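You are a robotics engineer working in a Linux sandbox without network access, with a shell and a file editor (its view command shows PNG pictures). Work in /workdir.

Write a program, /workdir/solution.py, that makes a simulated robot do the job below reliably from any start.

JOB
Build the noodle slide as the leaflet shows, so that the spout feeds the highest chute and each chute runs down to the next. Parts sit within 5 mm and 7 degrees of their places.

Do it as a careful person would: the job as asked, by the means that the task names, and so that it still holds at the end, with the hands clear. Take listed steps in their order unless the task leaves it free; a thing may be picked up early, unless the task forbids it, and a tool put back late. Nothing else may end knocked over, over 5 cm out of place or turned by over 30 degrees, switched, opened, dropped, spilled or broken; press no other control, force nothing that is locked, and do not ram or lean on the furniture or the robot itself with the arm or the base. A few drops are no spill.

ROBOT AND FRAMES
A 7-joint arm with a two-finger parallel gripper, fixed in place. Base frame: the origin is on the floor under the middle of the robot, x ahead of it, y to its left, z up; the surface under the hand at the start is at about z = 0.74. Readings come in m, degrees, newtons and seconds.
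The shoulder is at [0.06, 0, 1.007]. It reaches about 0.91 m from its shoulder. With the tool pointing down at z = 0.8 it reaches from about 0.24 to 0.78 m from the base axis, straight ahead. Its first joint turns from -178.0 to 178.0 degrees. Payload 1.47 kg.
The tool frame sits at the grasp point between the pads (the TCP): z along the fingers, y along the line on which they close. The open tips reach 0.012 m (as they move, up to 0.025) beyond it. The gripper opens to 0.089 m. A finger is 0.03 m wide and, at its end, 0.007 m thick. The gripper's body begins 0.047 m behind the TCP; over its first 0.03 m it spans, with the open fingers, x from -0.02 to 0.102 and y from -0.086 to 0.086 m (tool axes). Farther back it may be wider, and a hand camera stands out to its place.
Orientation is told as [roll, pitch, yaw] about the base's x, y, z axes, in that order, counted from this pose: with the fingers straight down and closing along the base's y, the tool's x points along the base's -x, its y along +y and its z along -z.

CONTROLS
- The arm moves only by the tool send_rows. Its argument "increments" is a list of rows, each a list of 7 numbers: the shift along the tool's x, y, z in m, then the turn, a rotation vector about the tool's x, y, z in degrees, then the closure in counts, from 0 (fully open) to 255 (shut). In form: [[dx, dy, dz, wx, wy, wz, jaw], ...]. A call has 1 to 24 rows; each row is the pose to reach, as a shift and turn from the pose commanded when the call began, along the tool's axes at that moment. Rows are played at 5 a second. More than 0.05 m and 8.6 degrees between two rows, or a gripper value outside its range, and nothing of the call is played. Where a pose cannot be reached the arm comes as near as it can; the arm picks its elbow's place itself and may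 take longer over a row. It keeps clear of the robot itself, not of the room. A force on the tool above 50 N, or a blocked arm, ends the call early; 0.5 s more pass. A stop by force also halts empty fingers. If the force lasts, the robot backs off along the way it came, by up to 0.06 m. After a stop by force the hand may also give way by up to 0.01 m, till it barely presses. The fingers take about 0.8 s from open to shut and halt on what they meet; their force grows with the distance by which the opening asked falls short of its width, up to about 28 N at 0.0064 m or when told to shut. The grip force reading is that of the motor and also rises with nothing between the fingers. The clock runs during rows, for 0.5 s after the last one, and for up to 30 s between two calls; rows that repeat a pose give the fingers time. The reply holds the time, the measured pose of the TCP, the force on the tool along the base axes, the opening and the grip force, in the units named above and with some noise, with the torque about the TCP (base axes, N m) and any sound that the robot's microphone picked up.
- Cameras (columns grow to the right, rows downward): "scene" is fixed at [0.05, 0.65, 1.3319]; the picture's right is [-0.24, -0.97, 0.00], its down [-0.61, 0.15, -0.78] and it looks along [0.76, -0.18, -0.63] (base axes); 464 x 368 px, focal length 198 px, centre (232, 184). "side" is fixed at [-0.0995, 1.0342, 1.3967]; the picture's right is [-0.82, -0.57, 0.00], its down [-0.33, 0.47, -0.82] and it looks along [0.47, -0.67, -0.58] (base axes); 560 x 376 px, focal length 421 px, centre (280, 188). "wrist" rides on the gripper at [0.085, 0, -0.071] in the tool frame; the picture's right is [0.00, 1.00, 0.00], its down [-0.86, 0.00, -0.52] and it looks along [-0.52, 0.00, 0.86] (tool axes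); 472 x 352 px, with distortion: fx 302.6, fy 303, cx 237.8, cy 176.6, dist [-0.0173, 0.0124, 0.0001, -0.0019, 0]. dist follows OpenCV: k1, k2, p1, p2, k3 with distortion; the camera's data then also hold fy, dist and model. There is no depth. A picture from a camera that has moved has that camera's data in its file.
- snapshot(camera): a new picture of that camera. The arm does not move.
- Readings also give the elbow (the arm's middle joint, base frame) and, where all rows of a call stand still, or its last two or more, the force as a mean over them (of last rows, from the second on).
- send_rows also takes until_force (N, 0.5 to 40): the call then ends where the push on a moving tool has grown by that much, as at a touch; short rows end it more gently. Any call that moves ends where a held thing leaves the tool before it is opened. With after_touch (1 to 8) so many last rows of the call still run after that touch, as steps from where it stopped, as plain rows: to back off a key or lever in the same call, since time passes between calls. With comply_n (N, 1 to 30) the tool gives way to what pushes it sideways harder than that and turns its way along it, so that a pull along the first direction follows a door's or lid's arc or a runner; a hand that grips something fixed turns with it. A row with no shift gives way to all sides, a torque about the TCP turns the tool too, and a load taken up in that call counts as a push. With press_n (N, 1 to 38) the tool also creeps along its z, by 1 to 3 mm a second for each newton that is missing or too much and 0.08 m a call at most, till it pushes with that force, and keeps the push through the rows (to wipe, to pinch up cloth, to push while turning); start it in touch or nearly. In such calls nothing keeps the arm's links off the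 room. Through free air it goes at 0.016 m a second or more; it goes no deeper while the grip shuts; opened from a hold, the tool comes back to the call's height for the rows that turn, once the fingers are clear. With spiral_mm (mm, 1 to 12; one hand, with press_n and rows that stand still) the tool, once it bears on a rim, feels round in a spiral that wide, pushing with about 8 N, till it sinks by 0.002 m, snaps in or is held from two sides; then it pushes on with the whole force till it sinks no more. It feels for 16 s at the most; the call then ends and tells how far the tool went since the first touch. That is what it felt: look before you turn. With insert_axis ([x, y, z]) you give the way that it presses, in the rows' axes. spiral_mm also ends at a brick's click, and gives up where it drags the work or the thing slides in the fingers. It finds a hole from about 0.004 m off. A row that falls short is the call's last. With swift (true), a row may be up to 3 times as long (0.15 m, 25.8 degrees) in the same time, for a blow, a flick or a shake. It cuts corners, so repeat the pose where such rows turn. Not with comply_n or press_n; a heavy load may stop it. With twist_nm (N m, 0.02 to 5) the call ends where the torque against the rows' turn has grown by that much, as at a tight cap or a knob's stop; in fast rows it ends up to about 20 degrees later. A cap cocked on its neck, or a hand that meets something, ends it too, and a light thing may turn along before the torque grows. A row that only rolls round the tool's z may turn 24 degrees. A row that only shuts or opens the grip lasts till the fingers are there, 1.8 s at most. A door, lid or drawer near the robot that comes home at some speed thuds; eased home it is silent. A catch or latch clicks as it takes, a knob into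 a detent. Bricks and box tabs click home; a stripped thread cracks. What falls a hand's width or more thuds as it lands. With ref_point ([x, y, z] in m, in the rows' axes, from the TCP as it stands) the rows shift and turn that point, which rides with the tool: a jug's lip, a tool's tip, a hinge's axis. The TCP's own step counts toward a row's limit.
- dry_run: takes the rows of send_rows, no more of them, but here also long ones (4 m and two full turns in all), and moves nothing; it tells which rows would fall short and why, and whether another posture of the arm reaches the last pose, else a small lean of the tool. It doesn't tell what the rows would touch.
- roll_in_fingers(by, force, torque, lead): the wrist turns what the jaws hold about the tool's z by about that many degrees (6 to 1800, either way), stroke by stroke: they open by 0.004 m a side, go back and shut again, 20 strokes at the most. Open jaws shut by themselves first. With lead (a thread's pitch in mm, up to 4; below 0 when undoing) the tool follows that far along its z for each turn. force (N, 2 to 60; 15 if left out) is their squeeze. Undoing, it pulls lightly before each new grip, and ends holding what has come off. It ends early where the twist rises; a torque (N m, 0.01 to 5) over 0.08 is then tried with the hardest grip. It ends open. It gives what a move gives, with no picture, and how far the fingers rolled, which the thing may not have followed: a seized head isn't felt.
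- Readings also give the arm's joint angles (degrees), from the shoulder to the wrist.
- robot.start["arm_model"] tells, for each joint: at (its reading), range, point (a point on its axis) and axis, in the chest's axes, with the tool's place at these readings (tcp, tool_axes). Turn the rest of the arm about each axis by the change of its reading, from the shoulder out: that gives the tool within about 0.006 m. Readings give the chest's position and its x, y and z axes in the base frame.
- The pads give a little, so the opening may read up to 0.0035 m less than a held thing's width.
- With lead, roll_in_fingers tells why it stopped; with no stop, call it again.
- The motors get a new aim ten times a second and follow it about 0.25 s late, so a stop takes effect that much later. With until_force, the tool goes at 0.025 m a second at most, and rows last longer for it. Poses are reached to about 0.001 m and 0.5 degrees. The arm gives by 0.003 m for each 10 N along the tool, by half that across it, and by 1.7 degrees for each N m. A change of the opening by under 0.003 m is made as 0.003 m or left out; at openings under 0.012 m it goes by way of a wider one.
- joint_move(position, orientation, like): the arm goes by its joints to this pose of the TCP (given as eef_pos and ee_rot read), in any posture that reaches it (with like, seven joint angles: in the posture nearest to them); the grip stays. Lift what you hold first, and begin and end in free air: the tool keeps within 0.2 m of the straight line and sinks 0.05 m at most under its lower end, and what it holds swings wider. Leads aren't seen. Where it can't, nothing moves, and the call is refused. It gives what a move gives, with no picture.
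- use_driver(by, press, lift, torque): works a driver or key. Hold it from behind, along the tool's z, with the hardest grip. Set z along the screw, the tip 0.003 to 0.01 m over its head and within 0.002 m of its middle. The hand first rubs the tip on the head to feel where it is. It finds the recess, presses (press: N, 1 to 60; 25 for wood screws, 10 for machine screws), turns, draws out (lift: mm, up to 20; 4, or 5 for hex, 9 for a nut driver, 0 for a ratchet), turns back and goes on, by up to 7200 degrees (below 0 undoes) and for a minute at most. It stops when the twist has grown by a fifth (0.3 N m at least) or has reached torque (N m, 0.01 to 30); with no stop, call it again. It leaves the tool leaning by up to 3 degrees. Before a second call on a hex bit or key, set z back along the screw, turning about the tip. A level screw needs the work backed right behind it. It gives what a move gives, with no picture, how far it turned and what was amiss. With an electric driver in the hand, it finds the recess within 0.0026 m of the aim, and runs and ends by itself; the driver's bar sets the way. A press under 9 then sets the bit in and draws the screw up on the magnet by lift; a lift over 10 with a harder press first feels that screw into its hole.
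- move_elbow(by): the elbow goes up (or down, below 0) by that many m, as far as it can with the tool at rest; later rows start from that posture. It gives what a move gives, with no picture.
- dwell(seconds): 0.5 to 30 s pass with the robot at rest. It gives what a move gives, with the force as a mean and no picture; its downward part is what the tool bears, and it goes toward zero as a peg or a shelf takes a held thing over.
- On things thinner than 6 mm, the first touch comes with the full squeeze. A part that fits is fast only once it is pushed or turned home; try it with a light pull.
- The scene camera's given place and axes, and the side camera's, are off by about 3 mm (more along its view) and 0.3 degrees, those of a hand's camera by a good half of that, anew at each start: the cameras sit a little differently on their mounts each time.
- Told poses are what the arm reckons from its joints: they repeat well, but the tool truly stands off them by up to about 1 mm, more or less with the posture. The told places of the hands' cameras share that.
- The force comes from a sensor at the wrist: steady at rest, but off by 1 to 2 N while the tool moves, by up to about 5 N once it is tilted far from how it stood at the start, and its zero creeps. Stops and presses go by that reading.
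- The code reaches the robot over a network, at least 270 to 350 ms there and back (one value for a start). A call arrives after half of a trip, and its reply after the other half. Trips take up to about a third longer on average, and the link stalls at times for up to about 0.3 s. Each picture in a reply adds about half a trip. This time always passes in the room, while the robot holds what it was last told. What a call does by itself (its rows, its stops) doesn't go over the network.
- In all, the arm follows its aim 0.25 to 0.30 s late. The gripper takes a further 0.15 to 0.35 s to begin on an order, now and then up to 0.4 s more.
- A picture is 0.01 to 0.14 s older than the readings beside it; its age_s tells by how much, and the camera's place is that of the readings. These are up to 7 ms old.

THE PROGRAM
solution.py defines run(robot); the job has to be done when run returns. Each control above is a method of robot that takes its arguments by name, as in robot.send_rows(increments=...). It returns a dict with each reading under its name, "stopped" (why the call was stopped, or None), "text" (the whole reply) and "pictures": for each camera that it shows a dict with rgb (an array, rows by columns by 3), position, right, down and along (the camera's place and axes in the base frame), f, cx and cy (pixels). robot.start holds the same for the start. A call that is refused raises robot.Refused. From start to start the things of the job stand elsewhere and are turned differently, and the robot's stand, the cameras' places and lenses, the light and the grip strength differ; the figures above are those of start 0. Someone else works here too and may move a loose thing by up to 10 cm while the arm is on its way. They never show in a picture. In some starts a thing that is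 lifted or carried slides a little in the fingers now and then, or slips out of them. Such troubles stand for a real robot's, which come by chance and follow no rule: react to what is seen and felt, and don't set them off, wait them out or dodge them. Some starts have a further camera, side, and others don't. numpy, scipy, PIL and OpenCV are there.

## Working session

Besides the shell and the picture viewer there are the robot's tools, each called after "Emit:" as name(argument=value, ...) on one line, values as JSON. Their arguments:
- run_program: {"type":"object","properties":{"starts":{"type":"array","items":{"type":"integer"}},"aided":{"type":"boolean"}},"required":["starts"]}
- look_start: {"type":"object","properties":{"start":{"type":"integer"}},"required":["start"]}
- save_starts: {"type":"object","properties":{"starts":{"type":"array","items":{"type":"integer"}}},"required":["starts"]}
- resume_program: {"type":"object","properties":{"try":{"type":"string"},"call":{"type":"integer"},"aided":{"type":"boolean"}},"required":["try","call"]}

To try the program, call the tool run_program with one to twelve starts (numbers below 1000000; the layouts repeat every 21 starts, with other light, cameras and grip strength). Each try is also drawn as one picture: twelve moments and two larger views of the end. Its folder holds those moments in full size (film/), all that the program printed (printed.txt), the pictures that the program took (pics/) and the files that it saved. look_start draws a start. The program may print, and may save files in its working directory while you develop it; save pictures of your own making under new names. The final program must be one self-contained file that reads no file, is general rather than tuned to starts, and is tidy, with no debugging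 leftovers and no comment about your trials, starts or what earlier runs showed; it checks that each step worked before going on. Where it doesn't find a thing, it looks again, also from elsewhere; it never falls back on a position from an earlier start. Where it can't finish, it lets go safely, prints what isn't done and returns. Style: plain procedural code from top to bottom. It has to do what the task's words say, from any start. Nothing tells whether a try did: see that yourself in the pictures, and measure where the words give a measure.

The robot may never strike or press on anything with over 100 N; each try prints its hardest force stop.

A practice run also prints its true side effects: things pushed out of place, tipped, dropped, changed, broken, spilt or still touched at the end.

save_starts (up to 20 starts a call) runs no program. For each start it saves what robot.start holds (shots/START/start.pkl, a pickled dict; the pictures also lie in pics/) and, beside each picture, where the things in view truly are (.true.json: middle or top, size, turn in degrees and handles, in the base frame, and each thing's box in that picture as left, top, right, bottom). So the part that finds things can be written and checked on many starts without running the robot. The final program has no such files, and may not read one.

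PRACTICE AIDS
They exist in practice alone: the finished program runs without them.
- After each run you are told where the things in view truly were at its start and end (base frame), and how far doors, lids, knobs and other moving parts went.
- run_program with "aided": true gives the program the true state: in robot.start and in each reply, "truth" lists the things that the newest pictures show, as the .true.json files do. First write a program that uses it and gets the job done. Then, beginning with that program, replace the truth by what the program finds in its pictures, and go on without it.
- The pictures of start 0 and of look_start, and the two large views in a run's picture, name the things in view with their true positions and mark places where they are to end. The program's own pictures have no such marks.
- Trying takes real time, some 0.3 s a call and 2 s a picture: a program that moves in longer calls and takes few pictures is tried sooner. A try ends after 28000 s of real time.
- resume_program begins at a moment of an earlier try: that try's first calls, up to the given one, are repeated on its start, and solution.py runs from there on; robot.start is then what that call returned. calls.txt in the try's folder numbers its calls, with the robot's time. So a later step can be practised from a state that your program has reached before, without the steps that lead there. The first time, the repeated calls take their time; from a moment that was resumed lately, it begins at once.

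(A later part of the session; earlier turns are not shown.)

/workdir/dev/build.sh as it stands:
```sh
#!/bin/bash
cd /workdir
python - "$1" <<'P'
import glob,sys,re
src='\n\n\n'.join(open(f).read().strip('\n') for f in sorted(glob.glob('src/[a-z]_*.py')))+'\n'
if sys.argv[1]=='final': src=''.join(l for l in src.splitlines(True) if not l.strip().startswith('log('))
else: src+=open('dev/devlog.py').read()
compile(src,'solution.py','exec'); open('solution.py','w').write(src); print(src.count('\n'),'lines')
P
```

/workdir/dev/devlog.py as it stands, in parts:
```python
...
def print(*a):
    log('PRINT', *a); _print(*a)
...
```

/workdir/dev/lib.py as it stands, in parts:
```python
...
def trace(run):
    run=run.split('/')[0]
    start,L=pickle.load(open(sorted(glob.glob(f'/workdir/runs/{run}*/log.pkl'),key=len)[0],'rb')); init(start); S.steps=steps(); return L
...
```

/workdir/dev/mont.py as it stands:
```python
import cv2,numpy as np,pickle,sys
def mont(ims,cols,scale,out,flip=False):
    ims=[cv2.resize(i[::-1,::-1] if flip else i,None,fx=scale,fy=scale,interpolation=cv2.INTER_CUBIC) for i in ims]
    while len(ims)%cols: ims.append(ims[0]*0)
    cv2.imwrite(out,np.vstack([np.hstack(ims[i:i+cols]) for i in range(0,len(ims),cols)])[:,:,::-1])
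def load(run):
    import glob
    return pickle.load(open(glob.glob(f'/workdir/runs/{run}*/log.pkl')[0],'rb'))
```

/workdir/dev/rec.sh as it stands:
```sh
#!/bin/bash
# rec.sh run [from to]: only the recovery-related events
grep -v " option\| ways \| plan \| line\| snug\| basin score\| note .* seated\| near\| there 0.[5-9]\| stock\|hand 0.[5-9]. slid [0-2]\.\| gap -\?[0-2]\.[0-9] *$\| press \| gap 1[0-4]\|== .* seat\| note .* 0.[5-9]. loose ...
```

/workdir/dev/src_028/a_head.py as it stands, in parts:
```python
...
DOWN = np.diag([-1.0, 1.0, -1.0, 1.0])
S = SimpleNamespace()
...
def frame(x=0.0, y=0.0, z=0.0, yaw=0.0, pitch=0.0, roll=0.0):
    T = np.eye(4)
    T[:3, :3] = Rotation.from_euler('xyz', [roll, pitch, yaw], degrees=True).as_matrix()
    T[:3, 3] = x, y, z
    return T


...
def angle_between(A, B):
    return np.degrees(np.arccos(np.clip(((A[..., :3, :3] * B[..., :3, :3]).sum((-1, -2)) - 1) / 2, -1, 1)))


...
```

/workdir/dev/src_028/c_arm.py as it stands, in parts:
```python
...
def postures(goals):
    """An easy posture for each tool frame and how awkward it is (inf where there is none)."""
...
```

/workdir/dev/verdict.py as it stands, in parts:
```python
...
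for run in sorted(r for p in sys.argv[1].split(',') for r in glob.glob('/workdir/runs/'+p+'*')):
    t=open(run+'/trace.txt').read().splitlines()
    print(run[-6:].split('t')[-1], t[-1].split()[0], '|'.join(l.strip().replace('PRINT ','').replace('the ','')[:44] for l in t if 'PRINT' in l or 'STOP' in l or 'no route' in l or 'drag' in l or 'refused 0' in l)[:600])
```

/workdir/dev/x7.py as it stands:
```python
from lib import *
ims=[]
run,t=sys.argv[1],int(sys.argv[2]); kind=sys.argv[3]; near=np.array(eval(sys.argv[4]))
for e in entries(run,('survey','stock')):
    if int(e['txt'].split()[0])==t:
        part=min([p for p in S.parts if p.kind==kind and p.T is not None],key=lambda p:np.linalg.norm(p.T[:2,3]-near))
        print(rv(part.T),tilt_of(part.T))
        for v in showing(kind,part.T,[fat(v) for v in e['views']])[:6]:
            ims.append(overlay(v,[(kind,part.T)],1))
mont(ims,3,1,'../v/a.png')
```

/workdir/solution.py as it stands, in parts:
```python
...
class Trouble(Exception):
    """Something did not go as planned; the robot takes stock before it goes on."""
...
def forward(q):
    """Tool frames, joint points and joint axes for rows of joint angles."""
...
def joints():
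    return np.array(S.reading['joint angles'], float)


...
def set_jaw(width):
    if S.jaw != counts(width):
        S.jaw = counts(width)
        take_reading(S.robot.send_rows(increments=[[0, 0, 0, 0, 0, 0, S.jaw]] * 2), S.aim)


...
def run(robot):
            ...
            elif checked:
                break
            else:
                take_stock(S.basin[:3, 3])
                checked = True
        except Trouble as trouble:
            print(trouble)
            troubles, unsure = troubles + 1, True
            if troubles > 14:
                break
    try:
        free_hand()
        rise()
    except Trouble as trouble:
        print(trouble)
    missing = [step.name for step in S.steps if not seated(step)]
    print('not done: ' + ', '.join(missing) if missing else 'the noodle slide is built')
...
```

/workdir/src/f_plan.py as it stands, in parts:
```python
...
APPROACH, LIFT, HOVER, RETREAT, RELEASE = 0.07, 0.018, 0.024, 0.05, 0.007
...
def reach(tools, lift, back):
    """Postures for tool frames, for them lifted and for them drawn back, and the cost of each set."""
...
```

Emit:
run_program(starts=[101,87,88,89,92,93,96,99,100,104,105,124], aided=true)

```text
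start 101: the program ran to its end; ended at 692 s after 365 calls; force stops 0; side effects: none; picture: runs/030_start101/film.png
truly, at the start (base frame, m): short post middle [0.253, -0.448, 0.772], turned -105.0 degrees; bamboo chute middle [0.572, -0.135, 0.766], turned -140.0 degrees; medium post middle [0.386, -0.47, 0.794], turned 171.0 degrees; bamboo chute middle [0.738, -0.152, 0.766], turned -49.0 degrees; tall post middle [0.475, -0.516, 0.815], turned -153.0 degrees; bamboo chute middle [0.861, -0.23, 0.766], turned -134.0 degrees; noodle strainer middle [0.691, -0.009, 0.764], turned -164.0 degrees; water pump middle [0.445, -0.264, 0.767], turned -65.0 degrees; riser pipe middle [0.383, -0.623, 0.823], turned 111.0 degrees; spout head middle [0.319, -0.392, 0.756], turned -175.0 degrees; plate hoop middle [0.187, -0.562, 0.776], turned 135.0 degrees; plate hoop middle [0.224, -0.599, 0.776], turned 135.0 degrees; plate hoop middle [0.261, -0.636, 0.776], turned 135.0 degrees; plate hoop middle [0.298, -0.673, 0.776], turned 135.0 degrees; peg tip middle [0.095, -0.647, 0.751], turned 45.0 degrees
truly, at the end (base frame, m): short post middle [0.546, -0.341, 0.785], turned -45.0 degrees; bamboo chute middle [0.545, -0.342, 0.829], turned 45.0 degrees; medium post middle [0.565, -0.431, 0.806], turned -136.0 degrees; bamboo chute middle [0.566, -0.432, 0.872], turned 135.0 degrees; tall post middle [0.661, -0.414, 0.828], turned -135.0 degrees; bamboo chute middle [0.662, -0.413, 0.915], turned -135.0 degrees; noodle strainer middle [0.616, -0.285, 0.771], turned -167.0 degrees; water pump middle [0.732, -0.342, 0.774], turned -45.0 degrees; riser pipe middle [0.732, -0.342, 0.87], turned 135.0 degrees; spout head middle [0.72, -0.354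, 0.955], turned -135.0 degrees; slide basin middle [0.615, -0.368, 0.755], turned -135.0 degrees; leaflet middle [0.834, -0.534, 0.873], turned -140.0 degrees
the noodle slide is built
cpu 113

start 87: the program ran to its end; ended at 716 s after 382 calls; force stops 0; side effects: none; picture: runs/030_start87/film.png
truly, at the start (base frame, m): short post middle [0.412, 0.152, 0.772], turned -108.0 degrees; bamboo chute middle [0.348, 0.66, 0.766], turned -101.0 degrees; medium post middle [0.333, 0.243, 0.794], turned -138.0 degrees; bamboo chute middle [0.425, 0.671, 0.766], turned -90.0 degrees; tall post middle [0.49, 0.145, 0.815], turned 3.0 degrees; bamboo chute middle [0.583, 0.676, 0.766], turned 16.0 degrees; noodle strainer middle [0.252, 0.632, 0.764], turned -113.0 degrees; water pump middle [0.244, 0.158, 0.767], turned 152.0 degrees; riser pipe middle [0.252, 0.225, 0.823], turned -127.0 degrees; spout head middle [0.251, 0.438, 0.756], turned -57.0 degrees; slide basin middle [0.445, 0.425, 0.755], turned -90.0 degrees; plate hoop middle [0.28, -0.015, 0.776], turned -180.0 degrees; plate hoop middle [0.332, -0.015, 0.776], turned -180.0 degrees; plate hoop middle [0.384, -0.015, 0.776], turned -180.0 degrees; plate hoop middle [0.436, -0.015, 0.776], turned -180.0 degrees; plate hoop middle [0.488, -0.015, 0.776], turned -180.0 degrees
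truly, at the end (base frame, m): short post middle [0.377, 0.395, 0.785], turned -90.0 degrees; bamboo chute middle [0.377, 0.394, 0.829], turned 90.0 degrees; medium post middle [0.455, 0.345, 0.806], turned -180.0 degrees; bamboo chute middle [0.456, 0.345, 0.872], turned -180.0 degrees; tall post middle [0.51, 0.425, 0.828], turned 1.0 degrees; bamboo chute middle [0.51, 0.426, 0.915], turned -90.0 degrees; noodle strainer middle [0.387, 0.486, 0.771], turned -114.0 degrees; water pump middle [0.509, 0.526, 0.774], turned 90.0 degrees; riser pipe middle [0.509, 0.526, 0.87], turned 90.0 degrees; spout head middle [0.51, 0.508, 0.955], turned -90.0 degrees; slide basin middle [0.445, 0.425, 0.755], turned -90.0 degrees; leaflet middle [0.719, 0.359, 0.873], turned -96.0 degrees; plate hoop middle [0.436, -0.015, 0.776], turned -180.0 degrees; plate hoop middle [0.384, -0.015, 0.776], turned -180.0 degrees; plate hoop middle [0.488, -0.015, 0.776], turned -180.0 degrees; plate hoop middle [0.332, -0.015, 0.776], turned -180.0 degrees
the noodle slide is built
cpu 129

start 88: the program ran to its end; ended at 815 s after 450 calls; force stops 0; side effects: none; picture: runs/030_start88/film.png
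truly, at the start (base frame, m): short post middle [0.692, 0.202, 0.772], turned -28.0 degrees; bamboo chute middle [0.315, 0.699, 0.766], turned -116.0 degrees; medium post middle [0.648, 0.134, 0.794], turned -153.0 degrees; bamboo chute middle [0.446, 0.692, 0.766], turned -84.0 degrees; tall post middle [0.416, 0.22, 0.815], turned -40.0 degrees; bamboo chute middle [0.555, 0.669, 0.766], turned 56.0 degrees; noodle strainer middle [0.302, 0.393, 0.764], turned 8.0 degrees; water pump middle [0.344, 0.171, 0.767], turned 174.0 degrees; riser pipe middle [0.569, 0.1, 0.823], turned 100.0 degrees; spout head middle [0.299, 0.274, 0.756], turned 11.0 degrees; plate hoop middle [0.434, -0.015, 0.776], turned -180.0 degrees; plate hoop middle [0.486, -0.015, 0.776], turned -180.0 degrees; plate hoop middle [0.382, -0.015, 0.776], turned -180.0 degrees; peg tip middle [0.325, -0.14, 0.751], turned 90.0 degrees; peg tip middle [0.325, -0.195, 0.751], turned 90.0 degrees; plate hoop middle [0.538, -0.015, 0.776], turned -180.0 degrees
truly, at the end (base frame, m): short post middle [0.427, 0.395, 0.785], turned 0.0 degrees; bamboo chute middle [0.427, 0.395, 0.829], turned 90.0 degrees; medium post middle [0.505, 0.345, 0.806], turned -90.0 degrees; bamboo chute middle [0.506, 0.345, 0.872], turned 180.0 degrees; tall post middle [0.56, 0.425, 0.828], turned 0.0 degrees; bamboo chute middle [0.56, 0.427, 0.915], turned -90.0 degrees; noodle strainer middle [0.437, 0.485, 0.771], turned 9.0 degrees; water pump middle [0.56, 0.527, 0.774], turned -180.0 degrees; riser pipe middle [0.56, 0.527, 0.87], turned -180.0 degrees; spout head middle [0.56, 0.509, 0.955], turned -90.0 degrees; slide basin middle [0.495, 0.425, 0.755], turned -90.0 degrees; leaflet middle [0.782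, 0.524, 0.873], turned -91.0 degrees
the part slipped out of the fingers
the noodle slide is built
cpu 153

start 89: the program ran to its end; ended at 712 s after 389 calls; force stops 0; side effects: none; picture: runs/030_start89/film.png
truly, at the start (base frame, m): short post middle [0.643, 0.02, 0.772], turned -109.0 degrees; bamboo chute middle [0.291, 0.388, 0.766], turned -64.0 degrees; medium post middle [0.457, 0.05, 0.794], turned -83.0 degrees; bamboo chute middle [0.468, 0.588, 0.766], turned -89.0 degrees; tall post middle [0.523, 0.092, 0.815], turned 153.0 degrees; bamboo chute middle [0.686, 0.552, 0.766], turned 178.0 degrees; noodle strainer middle [0.341, 0.124, 0.764], turned 47.0 degrees; water pump middle [0.335, 0.046, 0.767], turned -173.0 degrees; riser pipe middle [0.283, 0.264, 0.823], turned -80.0 degrees; spout head middle [0.333, 0.528, 0.756], turned -39.0 degrees; plate hoop middle [0.538, -0.115, 0.776], turned -180.0 degrees; plate hoop middle [0.486, -0.115, 0.776], turned -180.0 degrees; plate hoop middle [0.59, -0.115, 0.776], turned -180.0 degrees; plate hoop middle [0.434, -0.115, 0.776], turned -180.0 degrees; plate hoop middle [0.382, -0.115, 0.776], turned -180.0 degrees; plate hoop middle [0.33, -0.115, 0.776], turned -180.0 degrees
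truly, at the end (base frame, m): short post middle [0.427, 0.295, 0.785], turned -180.0 degrees; bamboo chute middle [0.426, 0.294, 0.829], turned 90.0 degrees; medium post middle [0.505, 0.245, 0.806], turned -90.0 degrees; bamboo chute middle [0.506, 0.245, 0.872], turned -180.0 degrees; tall post middle [0.56, 0.325, 0.828], turned 180.0 degrees; bamboo chute middle [0.56, 0.326, 0.915], turned -90.0 degrees; noodle strainer middle [0.436, 0.385, 0.771], turned 144.0 degrees; water pump middle [0.56, 0.426, 0.774], turned 180.0 degrees; riser pipe middle [0.56, 0.427, 0.87], turned 180.0 degrees; spout head middle [0.56, 0.409, 0.955], turned -90.0 degrees; leaflet middle [0.734, 0.279, 0.873], turned -88.0 degrees; slide basin middle [0.495, 0.325, 0.755], turned -90.0 degrees
the noodle slide is built
cpu 120

start 92: the program ran to its end; ended at 628 s after 350 calls; force stops 0; side effects: none; picture: runs/030_start92/film.png
truly, at the start (base frame, m): short post middle [0.27, 0.395, 0.772], turned 90.0 degrees; bamboo chute middle [0.414, 0.53, 0.766], turned 161.0 degrees; medium post middle [0.31, 0.078, 0.794], turned -179.0 degrees; bamboo chute middle [0.286, 0.532, 0.766], turned 86.0 degrees; tall post middle [0.49, 0.038, 0.815], turned -123.0 degrees; bamboo chute middle [0.41, 0.651, 0.766], turned 7.0 degrees; noodle strainer middle [0.29, 0.152, 0.764], turned 3.0 degrees; water pump middle [0.249, 0.277, 0.767], turned 7.0 degrees; riser pipe middle [0.431, 0.101, 0.823], turned -75.0 degrees; spout head middle [0.208, 0.11, 0.756], turned -97.0 degrees; slide basin middle [0.445, 0.325, 0.755], turned -90.0 degrees
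truly, at the end (base frame, m): short post middle [0.377, 0.295, 0.785], turned -90.0 degrees; bamboo chute middle [0.456, 0.245, 0.872], turned 180.0 degrees; medium post middle [0.455, 0.245, 0.806], turned -178.0 degrees; bamboo chute middle [0.377, 0.294, 0.829], turned 90.0 degrees; tall post middle [0.51, 0.325, 0.828], turned -91.0 degrees; bamboo chute middle [0.509, 0.326, 0.915], turned -90.0 degrees; noodle strainer middle [0.386, 0.385, 0.771], turned -88.0 degrees; water pump middle [0.509, 0.426, 0.774], turned 0.0 degrees; riser pipe middle [0.509, 0.426, 0.87], turned 1.0 degrees; spout head middle [0.509, 0.408, 0.955], turned -90.0 degrees; leaflet middle [0.738, 0.37, 0.873], turned -81.0 degrees; slide basin middle [0.445, 0.325, 0.755], turned -90.0 degrees
the noodle slide is built
cpu 115

start 93: the program ran to its end; ended at 677 s after 354 calls; force stops 0; side effects: none; picture: runs/030_start93/film.png
truly, at the start (base frame, m): short post middle [0.728, 0.201, 0.772], turned 162.0 degrees; bamboo chute middle [0.392, 0.684, 0.766], turned 121.0 degrees; medium post middle [0.427, 0.117, 0.794], turned 43.0 degrees; bamboo chute middle [0.593, 0.632, 0.766], turned -84.0 degrees; tall post middle [0.555, 0.098, 0.815], turned -160.0 degrees; bamboo chute middle [0.526, 0.662, 0.766], turned 92.0 degrees; noodle strainer middle [0.418, 0.411, 0.764], turned -72.0 degrees; water pump middle [0.744, 0.107, 0.767], turned -34.0 degrees; riser pipe middle [0.572, 0.167, 0.823], turned -135.0 degrees; spout head middle [0.466, 0.187, 0.756], turned -36.0 degrees; slide basin middle [0.595, 0.375, 0.755], turned -90.0 degrees
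truly, at the end (base frame, m): short post middle [0.527, 0.345, 0.785], turned -180.0 degrees; bamboo chute middle [0.527, 0.344, 0.829], turned 90.0 degrees; medium post middle [0.605, 0.295, 0.806], turned 89.0 degrees; bamboo chute middle [0.66, 0.376, 0.915], turned -90.0 degrees; tall post middle [0.66, 0.375, 0.828], turned 180.0 degrees; bamboo chute middle [0.606, 0.295, 0.872], turned 179.0 degrees; noodle strainer middle [0.536, 0.435, 0.771], turned -74.0 degrees; water pump middle [0.659, 0.477, 0.774], turned 0.0 degrees; riser pipe middle [0.659, 0.477, 0.87], turned -178.0 degrees; spout head middle [0.659, 0.458, 0.955], turned -90.0 degrees; slide basin middle [0.595, 0.375, 0.755], turned -90.0 degrees; plate hoop middle [0.534, -0.065, 0.776], turned -180.0 degrees; plate hoop middle [0.482, -0.065, 0.776], turned -180.0 degrees; plate hoop middle [0.586, -0.065, 0.776], turned -180.0 degrees; plate hoop middle [0.43, -0.065, 0.776], turned -180.0 degrees
the noodle slide is built
cpu 112

start 96: the program ran to its end; ended at 974 s after 492 calls; force stops 0; side effects: none; picture: runs/030_start96/film.png
truly, at the start (base frame, m): short post middle [0.747, 0.057, 0.772], turned 143.0 degrees; bamboo chute middle [0.494, 0.26, 0.766], turned 62.0 degrees; medium post middle [0.527, -0.287, 0.794], turned -131.0 degrees; bamboo chute middle [0.633, 0.239, 0.766], turned -81.0 degrees; tall post middle [0.588, -0.316, 0.815], turned -130.0 degrees; bamboo chute middle [0.796, 0.25, 0.766], turned -17.0 degrees; noodle strainer middle [0.406, 0.039, 0.764], turned 75.0 degrees; water pump middle [0.416, -0.26, 0.767], turned -178.0 degrees; riser pipe middle [0.67, -0.341, 0.823], turned 120.0 degrees; spout head middle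 [0.415, -0.168, 0.756], turned -82.0 degrees; long divider middle [0.476, 0.442, 0.759], turned -90.0 degrees; short divider middle [0.44, 0.442, 0.759], turned -90.0 degrees; chopstick case middle [0.54, 0.442, 0.751], turned -90.0 degrees; plain divider middle [0.404, 0.442, 0.759], turned -90.0 degrees; divider stand middle [0.44, 0.442, 0.746], turned -90.0 degrees; slide basin middle [0.595, -0.025, 0.755], turned -90.0 degrees
truly, at the end (base frame, m): short post middle [0.527, -0.055, 0.785], turned 0.0 degrees; bamboo chute middle [0.527, -0.056, 0.829], turned 90.0 degrees; medium post middle [0.605, -0.105, 0.806], turned -88.0 degrees; bamboo chute middle [0.606, -0.105, 0.872], turned -177.0 degrees; tall post middle [0.66, -0.025, 0.828], turned -90.0 degrees; bamboo chute middle [0.66, -0.024, 0.915], turned -90.0 degrees; noodle strainer middle [0.537, 0.035, 0.771], turned -15.0 degrees; water pump middle [0.66, 0.077, 0.774], turned -90.0 degrees; riser pipe middle [0.66, 0.077, 0.87], turned 180.0 degrees; spout head middle [0.66, 0.059, 0.955], turned -90.0 degrees; slide basin middle [0.595, -0.025, 0.755], turned -90.0 degrees; leaflet middle [0.898, -0.057, 0.873], turned -89.0 degrees
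the pump is not where it was
the part slipped out of the fingers
the chute is not where it was
the noodle slide is built
cpu 240

start 99: the program ran to its end; ended at 729 s after 382 calls; force stops 0; side effects: none; picture: runs/030_start99/film.png
truly, at the start (base frame, m): short post middle [0.594, 0.151, 0.772], turned -139.0 degrees; bamboo chute middle [0.466, 0.64, 0.766], turned -94.0 degrees; medium post middle [0.461, 0.126, 0.794], turned 29.0 degrees; bamboo chute middle [0.573, 0.652, 0.766], turned -59.0 degrees; tall post middle [0.68, 0.158, 0.815], turned 99.0 degrees; bamboo chute middle [0.677, 0.622, 0.766], turned -92.0 degrees; noodle strainer middle [0.379, 0.595, 0.764], turned -63.0 degrees; water pump middle [0.403, 0.223, 0.767], turned -7.0 degrees; riser pipe middle [0.641, 0.069, 0.823], turned -77.0 degrees; spout head middle [0.433, 0.439, 0.756], turned 157.0 degrees
truly, at the end (base frame, m): short post middle [0.527, 0.345, 0.785], turned -90.0 degrees; bamboo chute middle [0.527, 0.345, 0.829], turned 90.0 degrees; medium post middle [0.605, 0.295, 0.806], turned 0.0 degrees; bamboo chute middle [0.606, 0.295, 0.872], turned 180.0 degrees; tall post middle [0.66, 0.375, 0.828], turned 89.0 degrees; bamboo chute middle [0.66, 0.377, 0.915], turned -90.0 degrees; noodle strainer middle [0.536, 0.435, 0.771], turned -70.0 degrees; water pump middle [0.66, 0.476, 0.774], turned 179.0 degrees; riser pipe middle [0.66, 0.476, 0.87], turned -91.0 degrees; spout head middle [0.66, 0.458, 0.955], turned -90.0 degrees; slide basin middle [0.595, 0.375, 0.755], turned -90.0 degrees; plate hoop middle [0.534, -0.065, 0.776], turned -180.0 degrees; plate hoop middle [0.482, -0.065, 0.776], turned -180.0 degrees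; plate hoop middle [0.586, -0.065, 0.776], turned -180.0 degrees; plate hoop middle [0.43, -0.065, 0.776], turned -180.0 degrees
the noodle slide is built
cpu 125

start 100: the program ran to its end; ended at 686 s after 371 calls; force stops 0; side effects: none; picture: runs/030_start100/film.png
truly, at the start (base frame, m): short post middle [0.491, 0.204, 0.772], turned -99.0 degrees; bamboo chute middle [0.382, 0.672, 0.766], turned 98.0 degrees; medium post middle [0.624, 0.219, 0.794], turned 179.0 degrees; bamboo chute middle [0.473, 0.703, 0.766], turned -91.0 degrees; tall post middle [0.617, 0.111, 0.815], turned -37.0 degrees; bamboo chute middle [0.609, 0.684, 0.766], turned 177.0 degrees; noodle strainer middle [0.322, 0.503, 0.764], turned 129.0 degrees; water pump middle [0.337, 0.23, 0.767], turned 68.0 degrees; riser pipe middle [0.299, 0.399, 0.823], turned -161.0 degrees; spout head middle [0.318, 0.131, 0.756], turned -179.0 degrees; plate hoop middle [0.382, -0.015, 0.776], turned -180.0 degrees; plate hoop middle [0.33, -0.015, 0.776], turned -180.0 degrees; plate hoop middle [0.434, -0.015, 0.776], turned -180.0 degrees; plate hoop middle [0.486, -0.015, 0.776], turned -180.0 degrees; plate hoop middle [0.538, -0.015, 0.776], turned -180.0 degrees; plate hoop middle [0.59, -0.015, 0.776], turned -180.0 degrees
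truly, at the end (base frame, m): short post middle [0.427, 0.395, 0.785], turned 0.0 degrees; bamboo chute middle [0.427, 0.394, 0.829], turned 90.0 degrees; medium post middle [0.505, 0.345, 0.806], turned -180.0 degrees; bamboo chute middle [0.505, 0.345, 0.872], turned -180.0 degrees; tall post middle [0.56, 0.425, 0.828], turned 2.0 degrees; bamboo chute middle [0.56, 0.426, 0.915], turned -90.0 degrees; noodle strainer middle [0.437, 0.486, 0.771], turned 132.0 degrees; water pump middle [0.56, 0.527, 0.774], turned -180.0 degrees; riser pipe middle [0.56, 0.527, 0.87], turned 180.0 degrees; spout head middle [0.56, 0.509, 0.955], turned -90.0 degrees; slide basin middle [0.495, 0.425, 0.755], turned -90.0 degrees; leaflet middle [0.764, 0.378, 0.873], turned -89.0 degrees
the noodle slide is built
cpu 120

start 104: the program ran to its end; ended at 694 s after 377 calls; force stops 0; side effects: none; picture: runs/030_start104/film.png
truly, at the start (base frame, m): short post middle [0.571, 0.02, 0.772], turned -83.0 degrees; bamboo chute middle [0.367, 0.634, 0.766], turned 87.0 degrees; medium post middle [0.561, 0.099, 0.794], turned 24.0 degrees; bamboo chute middle [0.46, 0.646, 0.766], turned -83.0 degrees; tall post middle [0.327, 0.108, 0.815], turned 180.0 degrees; bamboo chute middle [0.644, 0.648, 0.766], turned 176.0 degrees; noodle strainer middle [0.299, 0.474, 0.764], turned 23.0 degrees; water pump middle [0.479, 0.125, 0.767], turned -177.0 degrees; riser pipe middle [0.401, 0.17, 0.823], turned -80.0 degrees; spout head middle [0.319, 0.181, 0.756], turned 122.0 degrees; slide basin middle [0.495, 0.375, 0.755], turned -90.0 degrees; leaflet middle [0.782, 0.362, 0.873], turned -83.0 degrees; plate hoop middle [0.434, -0.065, 0.776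], turned -180.0 degrees; plate hoop middle [0.486, -0.065, 0.776], turned -180.0 degrees; plate hoop middle [0.382, -0.065, 0.776], turned -180.0 degrees; plate hoop middle [0.538, -0.065, 0.776], turned -180.0 degrees
truly, at the end (base frame, m): short post middle [0.427, 0.345, 0.785], turned 0.0 degrees; bamboo chute middle [0.427, 0.344, 0.829], turned 90.0 degrees; medium post middle [0.505, 0.295, 0.806], turned 91.0 degrees; bamboo chute middle [0.506, 0.295, 0.872], turned 180.0 degrees; tall post middle [0.56, 0.375, 0.828], turned -180.0 degrees; bamboo chute middle [0.56, 0.376, 0.915], turned -90.0 degrees; noodle strainer middle [0.437, 0.436, 0.771], turned -64.0 degrees; water pump middle [0.56, 0.476, 0.774], turned -180.0 degrees; riser pipe middle [0.56, 0.476, 0.87], turned -180.0 degrees; spout head middle [0.56, 0.458, 0.955], turned -90.0 degrees; slide basin middle [0.495, 0.375, 0.755], turned -90.0 degrees; leaflet middle [0.782, 0.362, 0.873], turned -83.0 degrees
the noodle slide is built
cpu 128

start 105: the program ran to its end; ended at 1060 s after 543 calls; force stops 0; side effects: drainer hoop2 tipped; drainer hoop3 tipped; drainer hoop4 tipped; drainer hoop5 tipped; drainer hoop2 was pushed out of place; drainer hoop5 was pushed out of place; picture: runs/030_start105/film.png
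truly, at the start (base frame, m): short post middle [0.636, 0.111, 0.772], turned -49.0 degrees; bamboo chute middle [0.325, 0.698, 0.766], turned -62.0 degrees; medium post middle [0.337, 0.078, 0.794], turned 129.0 degrees; bamboo chute middle [0.482, 0.619, 0.766], turned -7.0 degrees; tall post middle [0.513, 0.139, 0.815], turned 102.0 degrees; bamboo chute middle [0.55, 0.718, 0.766], turned -21.0 degrees; noodle strainer middle [0.332, 0.206, 0.764], turned -155.0 degrees; water pump middle [0.51, 0.217, 0.767], turned -139.0 degrees; riser pipe middle [0.438, 0.118, 0.823], turned 2.0 degrees; spout head middle [0.332, 0.4, 0.756], turned -176.0 degrees
truly, at the end (base frame, m): short post middle [0.427, 0.395, 0.785], turned 0.0 degrees; bamboo chute middle [0.506, 0.346, 0.872], turned -180.0 degrees; medium post middle [0.505, 0.345, 0.806], turned -180.0 degrees; bamboo chute middle [0.427, 0.394, 0.829], turned 90.0 degrees; tall post middle [0.56, 0.425, 0.828], turned 179.0 degrees; bamboo chute middle [0.56, 0.426, 0.915], turned -90.0 degrees; noodle strainer middle [0.437, 0.485, 0.771], turned -64.0 degrees; water pump middle [0.56, 0.526, 0.774], turned 0.0 degrees; riser pipe middle [0.56, 0.526, 0.87], turned -90.0 degrees; spout head middle [0.56, 0.508, 0.955], turned -90.0 degrees; leaflet middle [0.786, 0.324, 0.873], turned -88.0 degrees; slide basin middle [0.495, 0.425, 0.755], turned -90.0 degrees
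the chute is not where it was
the part slipped out of the fingers
no way to put down the riser
no way to put down the riser
no way to put down the riser
no way to put down the riser
the noodle slide is built
cpu 237

start 124: the program ran to its end; ended at 744 s after 391 calls; force stops 0; side effects: none; picture: runs/030_start124/film.png
truly, at the start (base frame, m): short post middle [0.42, 0.071, 0.772], turned 133.0 degrees; bamboo chute middle [0.431, 0.601, 0.766], turned 77.0 degrees; medium post middle [0.548, 0.113, 0.794], turned 20.0 degrees; bamboo chute middle [0.568, 0.646, 0.766], turned 96.0 degrees; tall post middle [0.642, 0.173, 0.815], turned -160.0 degrees; bamboo chute middle [0.671, 0.619, 0.766], turned 121.0 degrees; noodle strainer middle [0.424, 0.37, 0.764], turned 177.0 degrees; water pump middle [0.405, 0.175, 0.767], turned -92.0 degrees; riser pipe middle [0.559, 0.199, 0.823], turned 98.0 degrees; spout head middle [0.418, 0.272, 0.756], turned 120.0 degrees; plate hoop middle [0.482, -0.065, 0.776], turned -180.0 degrees; plate hoop middle [0.534, -0.065, 0.776], turned -180.0 degrees; plate hoop middle [0.43, -0.065, 0.776], turned -180.0 degrees; plate hoop middle [0.586, -0.065, 0.776], turned -180.0 degrees; plate hoop middle [0.638, -0.065, 0.776], turned -180.0 degrees; plate hoop middle [0.69, -0.065, 0.776], turned -180.0 degrees
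truly, at the end (base frame, m): short post middle [0.527, 0.345, 0.785], turned -180.0 degrees; bamboo chute middle [0.527, 0.344, 0.829], turned 90.0 degrees; medium post middle [0.605, 0.296, 0.806], turned 90.0 degrees; bamboo chute middle [0.606, 0.295, 0.872], turned -180.0 degrees; tall post middle [0.66, 0.375, 0.828], turned 90.0 degrees; bamboo chute middle [0.66, 0.376, 0.915], turned -90.0 degrees; noodle strainer middle [0.537, 0.434, 0.771], turned 85.0 degrees; water pump middle [0.659, 0.476, 0.774], turned 0.0 degrees; riser pipe middle [0.659, 0.476, 0.87], turned 179.0 degrees; spout head middle [0.659, 0.458, 0.955], turned -90.0 degrees; slide basin middle [0.595, 0.375, 0.755], turned -90.0 degrees; plate hoop middle [0.482, -0.065, 0.776], turned -180.0 degrees; plate hoop middle [0.534, -0.065, 0.776], turned -180.0 degrees; plate hoop middle [0.43, -0.065, 0.776], turned -180.0 degrees; plate hoop middle [0.586, -0.065, 0.776], turned -180.0 degrees
the noodle slide is built
cpu 128
```

```bash
cd /workdir; dev/rec.sh 030_start105 500; echo; dev/rec.sh 030_start96;  echo; dev/rec.sh 030_start88
```

```text
 533 hand 0.56 slid 7.3 [-1,0,0] y-0 t4/4|552 == tall post move 11.5 grip 4.5|576 held 0.71 w 5.9/7.3 moved [-1,0,1] y-0 t2/2|590 hand 0.68 slid 3.6 [1,0,1] y-0 t3/4|STOP joint_move the held thing left the tool|683 the part slipped out of the fingers|713 note riser 0.70 [0,-1,-1] y-4 t93/92|746 note riser 0.68 [0,-1,0] y-4 t92/92|746 == riser move 35.9 grip 4.6|779 note riser 0.74 [0,-1,0] y-5 t92/92|791 held 0.74 w 31.6/32.2 [0,-1,0] y-5 t92/92|793 no route [ 31. 9. -1. 132. -5. 50. -116.] [ 14.5 -4.3 -1.3 153.2 |793 no way to put down the riser|793 no way to put down the riser|793 no way to put down the riser|793 no way to put down the riser|793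 no route [ 31. 9. -1. 132. -5. 50. -116.] [ 14.5 -4.3 -1.3 153.2 |819 note riser 0.72 [0,-1,2] y-5 t92/92|819 put [0,-1,2] y-5 t92/92|850 note riser 0.71 [0,-1,1] y-5 t92/92|876 note riser 0.68 [0,-1,1] y-5 t92/92|876 == riser move 26.1 grip 4.5|896 note riser 0.67 [0,-1,0] y-5 t92/92|908 held 0.66 w 21.6/22.2 [-1,-1,1] y-5 t92/92|920 hand 0.62 slid 3.2 [1,-1,0] y2 t1/0|969 hand 0.65 slid 3.7 [0,-2,-2] y1 t1/0|1060 the noodle slide is built|1060 end

 68 note strainer 0.49 [-1,0,-1] y18|113 survey|174 there 0.07 [42,65,0] y-0|176 the pump is not where it was|209 note pump 0.15 lost [40,70,2] y1|280 note short post 0.47 [0,0,-1] y-0|289 there 0.42 [0,0,0] y-0|293 held 0.42 w 30.4/32.4 [-1,0,0] y1|303 hand 0.48 slid 1.8 [1,1,-1] y-0|308 gap 9.4 |317 hand 0.49 slid 0.8 [1,1,-1] y1 t1/1|360 gap 8.5 |399 held 0.49 w 30.4/32.4 [0,0,0] y0|STOP joint_move the held thing left the tool|457 the part slipped out of the fingers|489 note chute 0.63 [0,1,1] y0 t47/47|532 note chute 0.64 [0,1,1] y0 t47/47|532 == short post move 12.8 grip 4.2|558 note chute 0.71 [1,1,1] y-0 t48/47|570 held 0.64 w 4.8/6.0 moved [0,1,1] y-0 t47/45|574 refused 2 [ 31. 42. -0. 75. -0. 94. -118.] [ 23. 50.5 -3. 62.6 -1|584 hand 0.54 slid 5.8 [2,1,2] y1 t2/2|655 note chute 0.20 lost [-3,-10,-1] y149|655 the chute is not where it was|744 hand 0.63 slid 5.0 [-2,1,0] y1 t3/5|862 hand 0.49 slid 6.6 [0,-1,3] y1 t3/0|873 hand 0.62 slid 6.8 [0,0,0] y1 t4/3|973 the noodle slide is built|973 end

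 108 survey|191 hand 0.72 slid 4.7 [-1,0,1] y0 t1/1|429 refused 2 [ 46. 3. -2. 114. -26. 46. -121.] [ 54.5 54.3 4.2 37.1 |429 refused 1 [50. 28. 1. 76. -6. 57. 8.] [ 54.5 54.3 4.2 37.1 14.2 6|429 refused 0 [52. 41. 3. 56. 4. 62. 73.] [ 54.5 54.3 4.2 37.1 14.2 6|429 refused 2 [ 46. 3. -3. 115. -27. 45. -120.] [ 54.5 54.3 4.2 37.1 |429 refused 1 [50. 29. 1. 76. -6. 56. 9.] [ 54.5 54.3 4.2 37.1 14.2 6|429 refused 0 [52. 42. 3. 57. 4. 62. 73.] [ 54.5 54.3 4.2 37.1 14.2 6|429 refused 2 [50. 30. 0. 77. -8. 54. 11.] [ 54.5 54.3 4.2 37.1 14.2 |429 refused 1 [52. 42. 2. 57. 3. 61. 74.] [ 54.5 54.3 4.2 37.1 14.2 6|462 == tall post move 8.9 grip 2.4|476 note chute 0.67 [-1,-1,-3] y-0|STOP joint_move the held thing left the tool|647 the part slipped out of the fingers|678 note spout 0.70 [0,0,1] y-0 t2/0|678 == spout move 12.3 grip 0.8|814 the noodle slide is built|814 end
```

View /workdir/runs/030_start105/film.png

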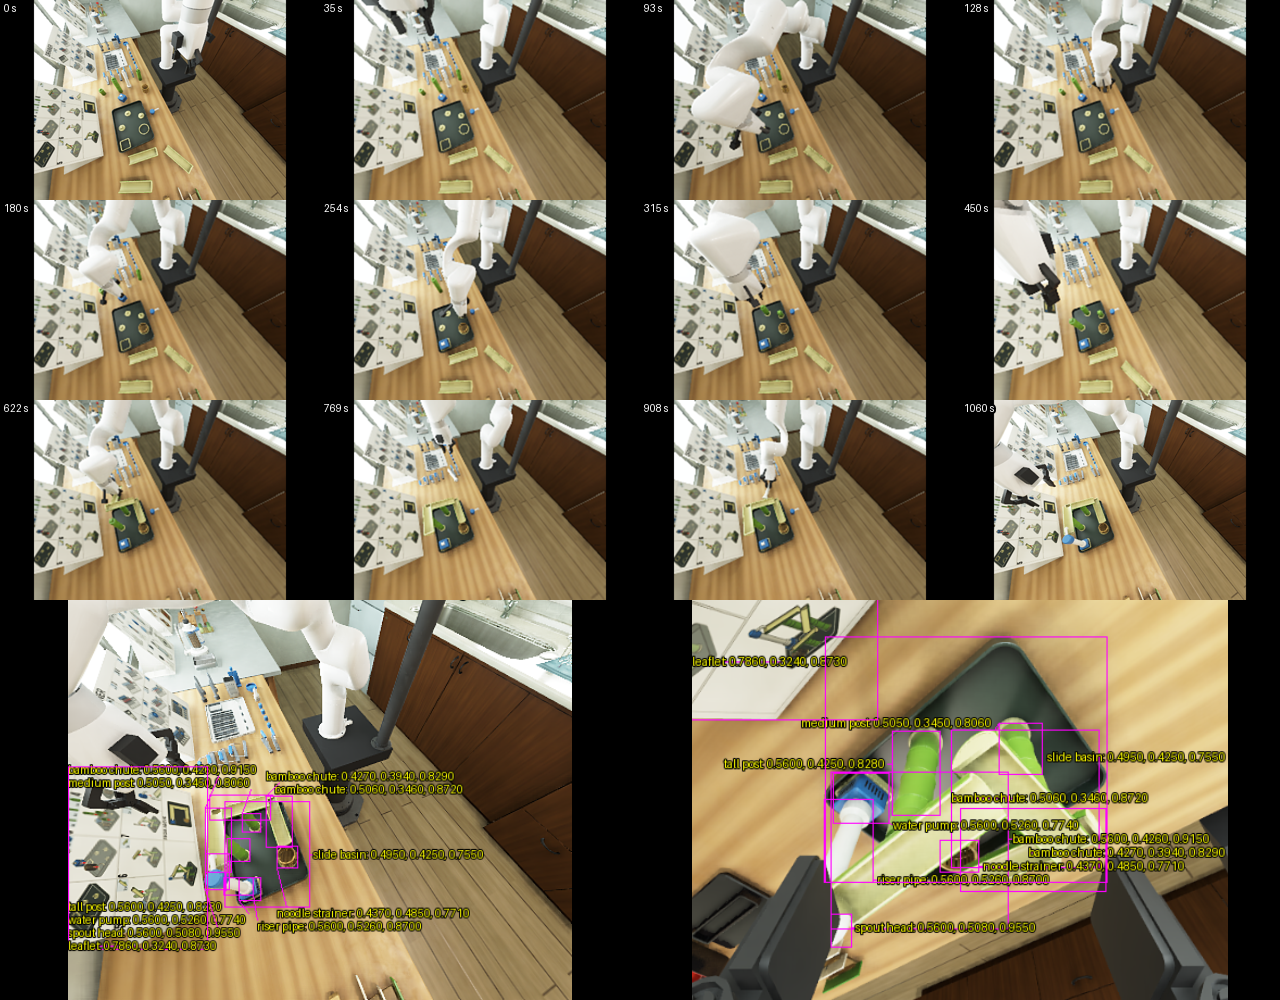

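```bash
cd /workdir/dev; cat > y2.py <<'E'
from lib import *
L=trace(sys.argv[1]); last=None
for e in L:
    if not e['truth']: continue
    h=[(int(t['centre'][0]*1e3),int(t['centre'][1]*1e3),t['tilt']) for t in e['truth'] if 'hoop' in t['name']]
    if h and int(e['txt'].split()[0])>int(sys.argv[2]):
        key=sorted(x for x in h if x[2]>3)
        if key!=last: print(e['txt'][:50],sorted(h)); last=key
E
python3 y2.py 030_start105 640 | cut -c1-220 | head -20;  python3 x7.py 030_start105 746 riser '(.4,0)'
```

```text
 661 note riser 0.59 loose err [0, 0, 1] yaw -0 ti [(330, -15, 0), (382, -15, 0), (434, -15, 0), (486, -15, 0), (538, -15, 0), (590, -15, 0)]
 746 ways riser [0.65 0.31] [0.68 0.6 ] [92, 88] [(330, -15, 0), (369, -15, 0), (491, -28, 77), (532, -15, 77)]
 779 note riser 0.74 loose err [0, -1, 0] yaw -5 t [(330, -15, 0), (369, -15, 0), (491, -28, 77), (532, -15, 77), (578, -14, 76)]
 808 hand 0.71 slid 0.2 err [-1, -1, 0] yaw -4 til [(369, -15, 0), (491, -28, 77), (532, -15, 77), (578, -14, 76), (623, -14, 93)]
 876 ways riser [0.66 0.21] [0.85 0.74] [92, 88] [(330, -15, 0), (369, -15, 0), (491, -28, 77), (532, -15, 77), (578, -14, 76)]
 896 note riser 0.67 loose err [0, -1, 0] yaw -5 t [(330, -15, 0), (369, -15, 0), (491, -28, 77), (532, -15, 77), (578, -14, 76), (623, -14, 93)]
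 930 line  [(330, -15, 0), (369, -15, 0), (491, -28, 77), (532, -15, 77), (578, -14, 76)]
 943 note riser 0.58 loose err [0, 0, 0] yaw -1 ti [(330, -15, 0), (369, -15, 0), (491, -28, 77), (532, -15, 77), (578, -14, 76), (623, -14, 93)]
 993 note spout 0.73 loose err [0, 0, 1] yaw -0 ti [(330, -15, 0), (369, -15, 0)]
[368.7  92.6 757.   34.8 100.5 -87.9] 92.02902629150071
```

View /workdir/v/a.png

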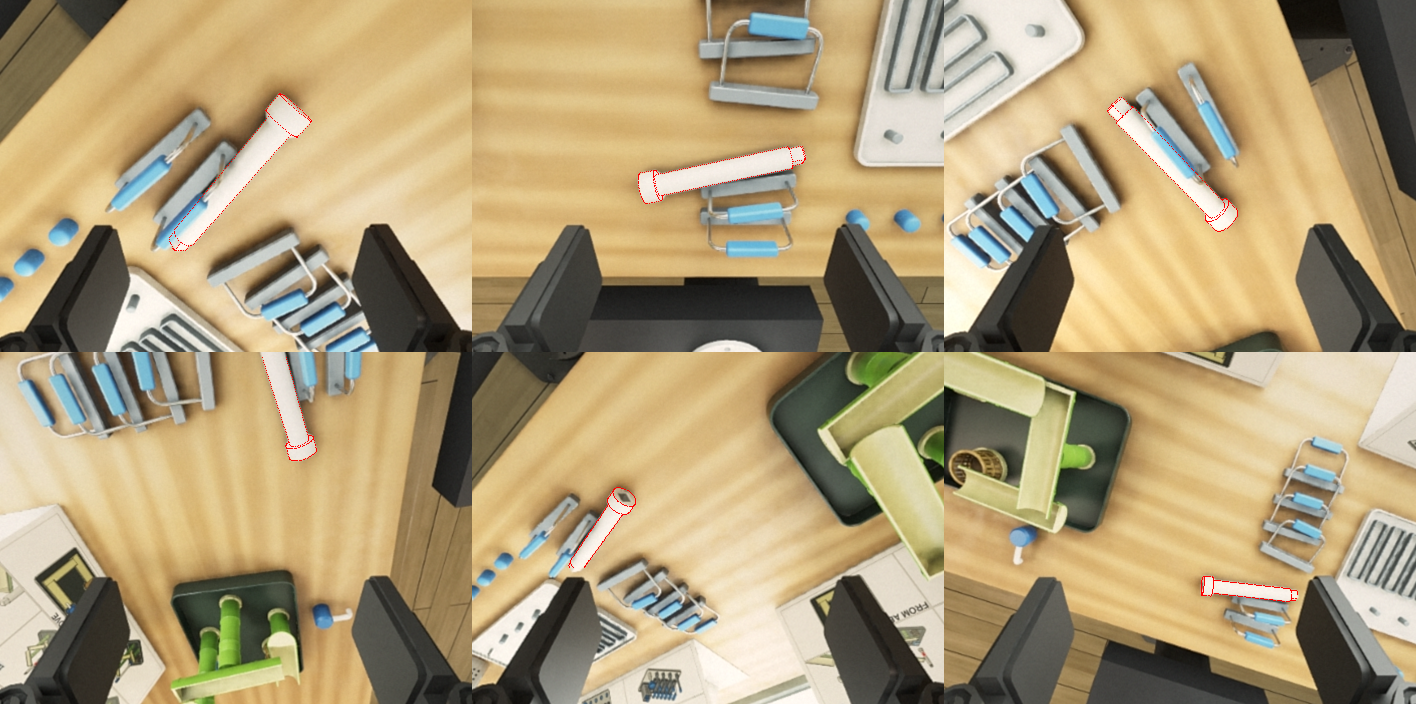

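```bash
cd /workdir/dev; cat > y3.py <<'E'
from lib import *
L=trace('030_start105'); print(S.arm['range'][3],S.shoulder)
for tilt in (0,20,30,40,50,60,70,80):
    out=[]
    for yaw in (0,180,90):
        r=np.arange(.6,1.1,.005)
        tools=np.array([frame(.06+d,0,.775,0,-tilt)@frame(yaw=yaw)@DOWN for d in r])
        q,c=postures(tools); ok=np.isfinite(c)
        q2,c2=reach(tools,HOVER,APPROACH); ok2=np.isfinite(c2)
        out.append('%.3f %.3f %s'%(r[ok].max(),r[ok2].max() if ok2.any() else 0,q[ok][-1].round()) if ok.any() else '-')
    print(tilt,' | '.join(out))
E
python3 y3.py
```

```text
[ -3. 181.] [0.06  0.    1.007]
0 - | 0.720 0.715 [-0. 71. -0. 37. -0. 72.  0.] | 0.720 0.715 [ 0. 71. -0. 37. -0. 72. 90.]
20 0.735 0.735 [ -11.   55.   15.   76.  -21.   32. -168.] | 0.800 0.800 [-0. 75. -0. 36. -0. 49.  0.] | 0.800 0.800 [ 0. 75. -0. 36. -0. 49. 90.]
30 0.795 0.795 [  -8.   64.   13.   63.  -22.   25. -168.] | 0.830 0.830 [-0. 77. -0. 38. -0. 35.  0.] | 0.830 0.830 [ 0. 77. -0. 38. -0. 35. 90.]
40 0.840 0.840 [  -6.   74.   12.   50.  -22.   18. -168.] | 0.855 0.855 [-0. 81. -0. 36. -0. 23.  0.] | 0.855 0.855 [ 0. 81. -0. 36. -0. 23. 90.]
50 0.865 0.865 [  -4.   83.    8.   40.  -20.    8. -168.] | 0.870 0.870 [-0. 85. -0. 34. -0. 10.  0.] | 0.870 0.870 [ 0. 85. -0. 34. -0. 10. 90.]
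60 0.870 0.870 [  -2.   87.    0.   38.  -13.   -6. -168.] | 0.870 0.870 [-0. 87. -0. 39. -0. -6.  0.] | 0.870 0.870 [ 0. 87. -0. 39. -0. -6. 90.]
70 0.865 0.865 [   1.   93.   -8.   34.   -5.  -18. -168.] | 0.865 0.865 [ -0.  93.  -0.  35.  -0. -18.   0.] | 0.865 0.865 [  0.  93.  -0.  35.   0. -18.  90.]
80 0.845 0.000 [   3.   98.  -15.   35.    5.  -32. -168.] | 0.845 0.000 [ -0.  97.  -0.  35.  -0. -32.  -0.] | 0.845 0.000 [  0.  97.  -0.  35.   0. -32.  90.]
```

```bash
cd /workdir; for r in runs/02[7-9]_* runs/030_*; do grep -B1 -H "is not where it was" $r/trace.txt | grep -v PRINT | grep -v "^--" | sed 's/runs\///;s/\/trace.txt//' | cut -c1-100; done; cd dev; cat > y4.py <<'E'
from lib import *
for r in sorted(glob.glob('/workdir/runs/02[7-9]_*')+glob.glob('/workdir/runs/030_*')):
    if 'is not where it was' not in open(r+'/trace.txt').read(): continue
    L=trace(os.path.basename(r))
    for i,e in enumerate(L):
        if 'is not where it was' in e['txt']:
            kind=e['txt'].split('the ')[1].split(' is')[0]
            j=max(k for k in range(i) if ' == ' in L[k]['txt'])
            st=next((x for x in L[i:] if x['txt'].split()[1]=='stock'),None)
            if st is None: continue
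            a=[T for k,T,p in L[j]['parts'] if k==kind and T is not None]; b=[T for k,T,p in st['parts'] if k==kind and T is not None]
            for A,B in zip(a,b):
                d=(B-A)[:2,3]
                if np.linalg.norm(d)>.004 or angle_between(A,B)>4 and kind in('chute','spout'): print(os.path.basename(r),e['txt'][:4],kind,A[:2,3].round(3),(d*1e3).round(),'turn %.0f'%angle_between(A,B),'r %.3f->%.3f'%(np.linalg.norm(A[:2,3]-S.shoulder[:2]),np.linalg.norm(B[:2,3]-S.shoulder[:2])))
E
python3 y4.py
```

```text
027_start63-1293 near
027_start64- 175 line 
027_start67- 115 near
029_start77- 492 line 
029_start81- 384 line 
029_start83- 440 line 
029_start85- 483 line 
029_start86- 593 line 
030_start105- 387 line 
030_start96- 176 line 
030_start96- 655 near
027_start63 1293 chute [0.56  0.115] [69. -4.] turn 2 r 0.512->0.579
027_start64  175 pump [0.544 0.056] [-69. -11.] turn 3 r 0.487->0.418
027_start67  115 strainer [0.301 0.39 ] [ 2. 99.] turn 69 r 0.458->0.546
029_start77  492 chute [0.603 0.687] [-94.  11.] turn 1 r 0.876->0.830
029_start81  384 chute [0.396 0.688] [-59.  -0.] turn 2 r 0.765->0.741
029_start83  440 chute [0.461 0.644] [ 84. -27.] turn 4 r 0.759->0.785
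029_start85  483 chute [0.528 0.615] [-23.  86.] turn 5 r 0.773->0.830
029_start86  593 spout [0.432 0.034] [-27. -57.] turn 9 r 0.373->0.345
030_start105  387 chute [0.325 0.697] [44. 60.] turn 2 r 0.746->0.818
030_start96  176 pump [ 0.416 -0.26 ] [-42. -65.] turn 1 r 0.441->0.452
030_start96  655 chute [0.634 0.238] [10.  2.] turn 29 r 0.621->0.631
```

```bash
cd /workdir; cat > dev/hook_drop.py <<'E'


_joint_move = joint_move
_count = {}
def joint_move(goal, q, splits=2):
    rng = np.random.default_rng(int(abs(S.reading['time']) * 1000))
    part = S.held
    if part and part.kind in DROP_KINDS:
        if id(part) not in _count:
            _count[id(part)] = int(rng.integers(1, 4)) if rng.random() < DROP_P else 0
        _count[id(part)] -= 1
        if _count[id(part)] == 0:
            via = joints() + (q - joints()) * rng.uniform(.1, .9)
            _joint_move(forward(via)[0][0], via)
            S.held.T, S.held = None, None
            set_jaw(part.width + 0.008)
            raise Trouble('DROP ' + part.kind)
    return _joint_move(goal, q, splits)
E
cp solution.py dev/real_030.py; dev/build.sh dev; cat dev/hook_drop.py >> solution.py; echo "DROP_KINDS, DROP_P = list(RESTS), .35" >> solution.py; sed -i 's/if troubles > 14/if troubles > 18/' solution.py; python3 -c "import solution"
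```

```text
1765 lines
```

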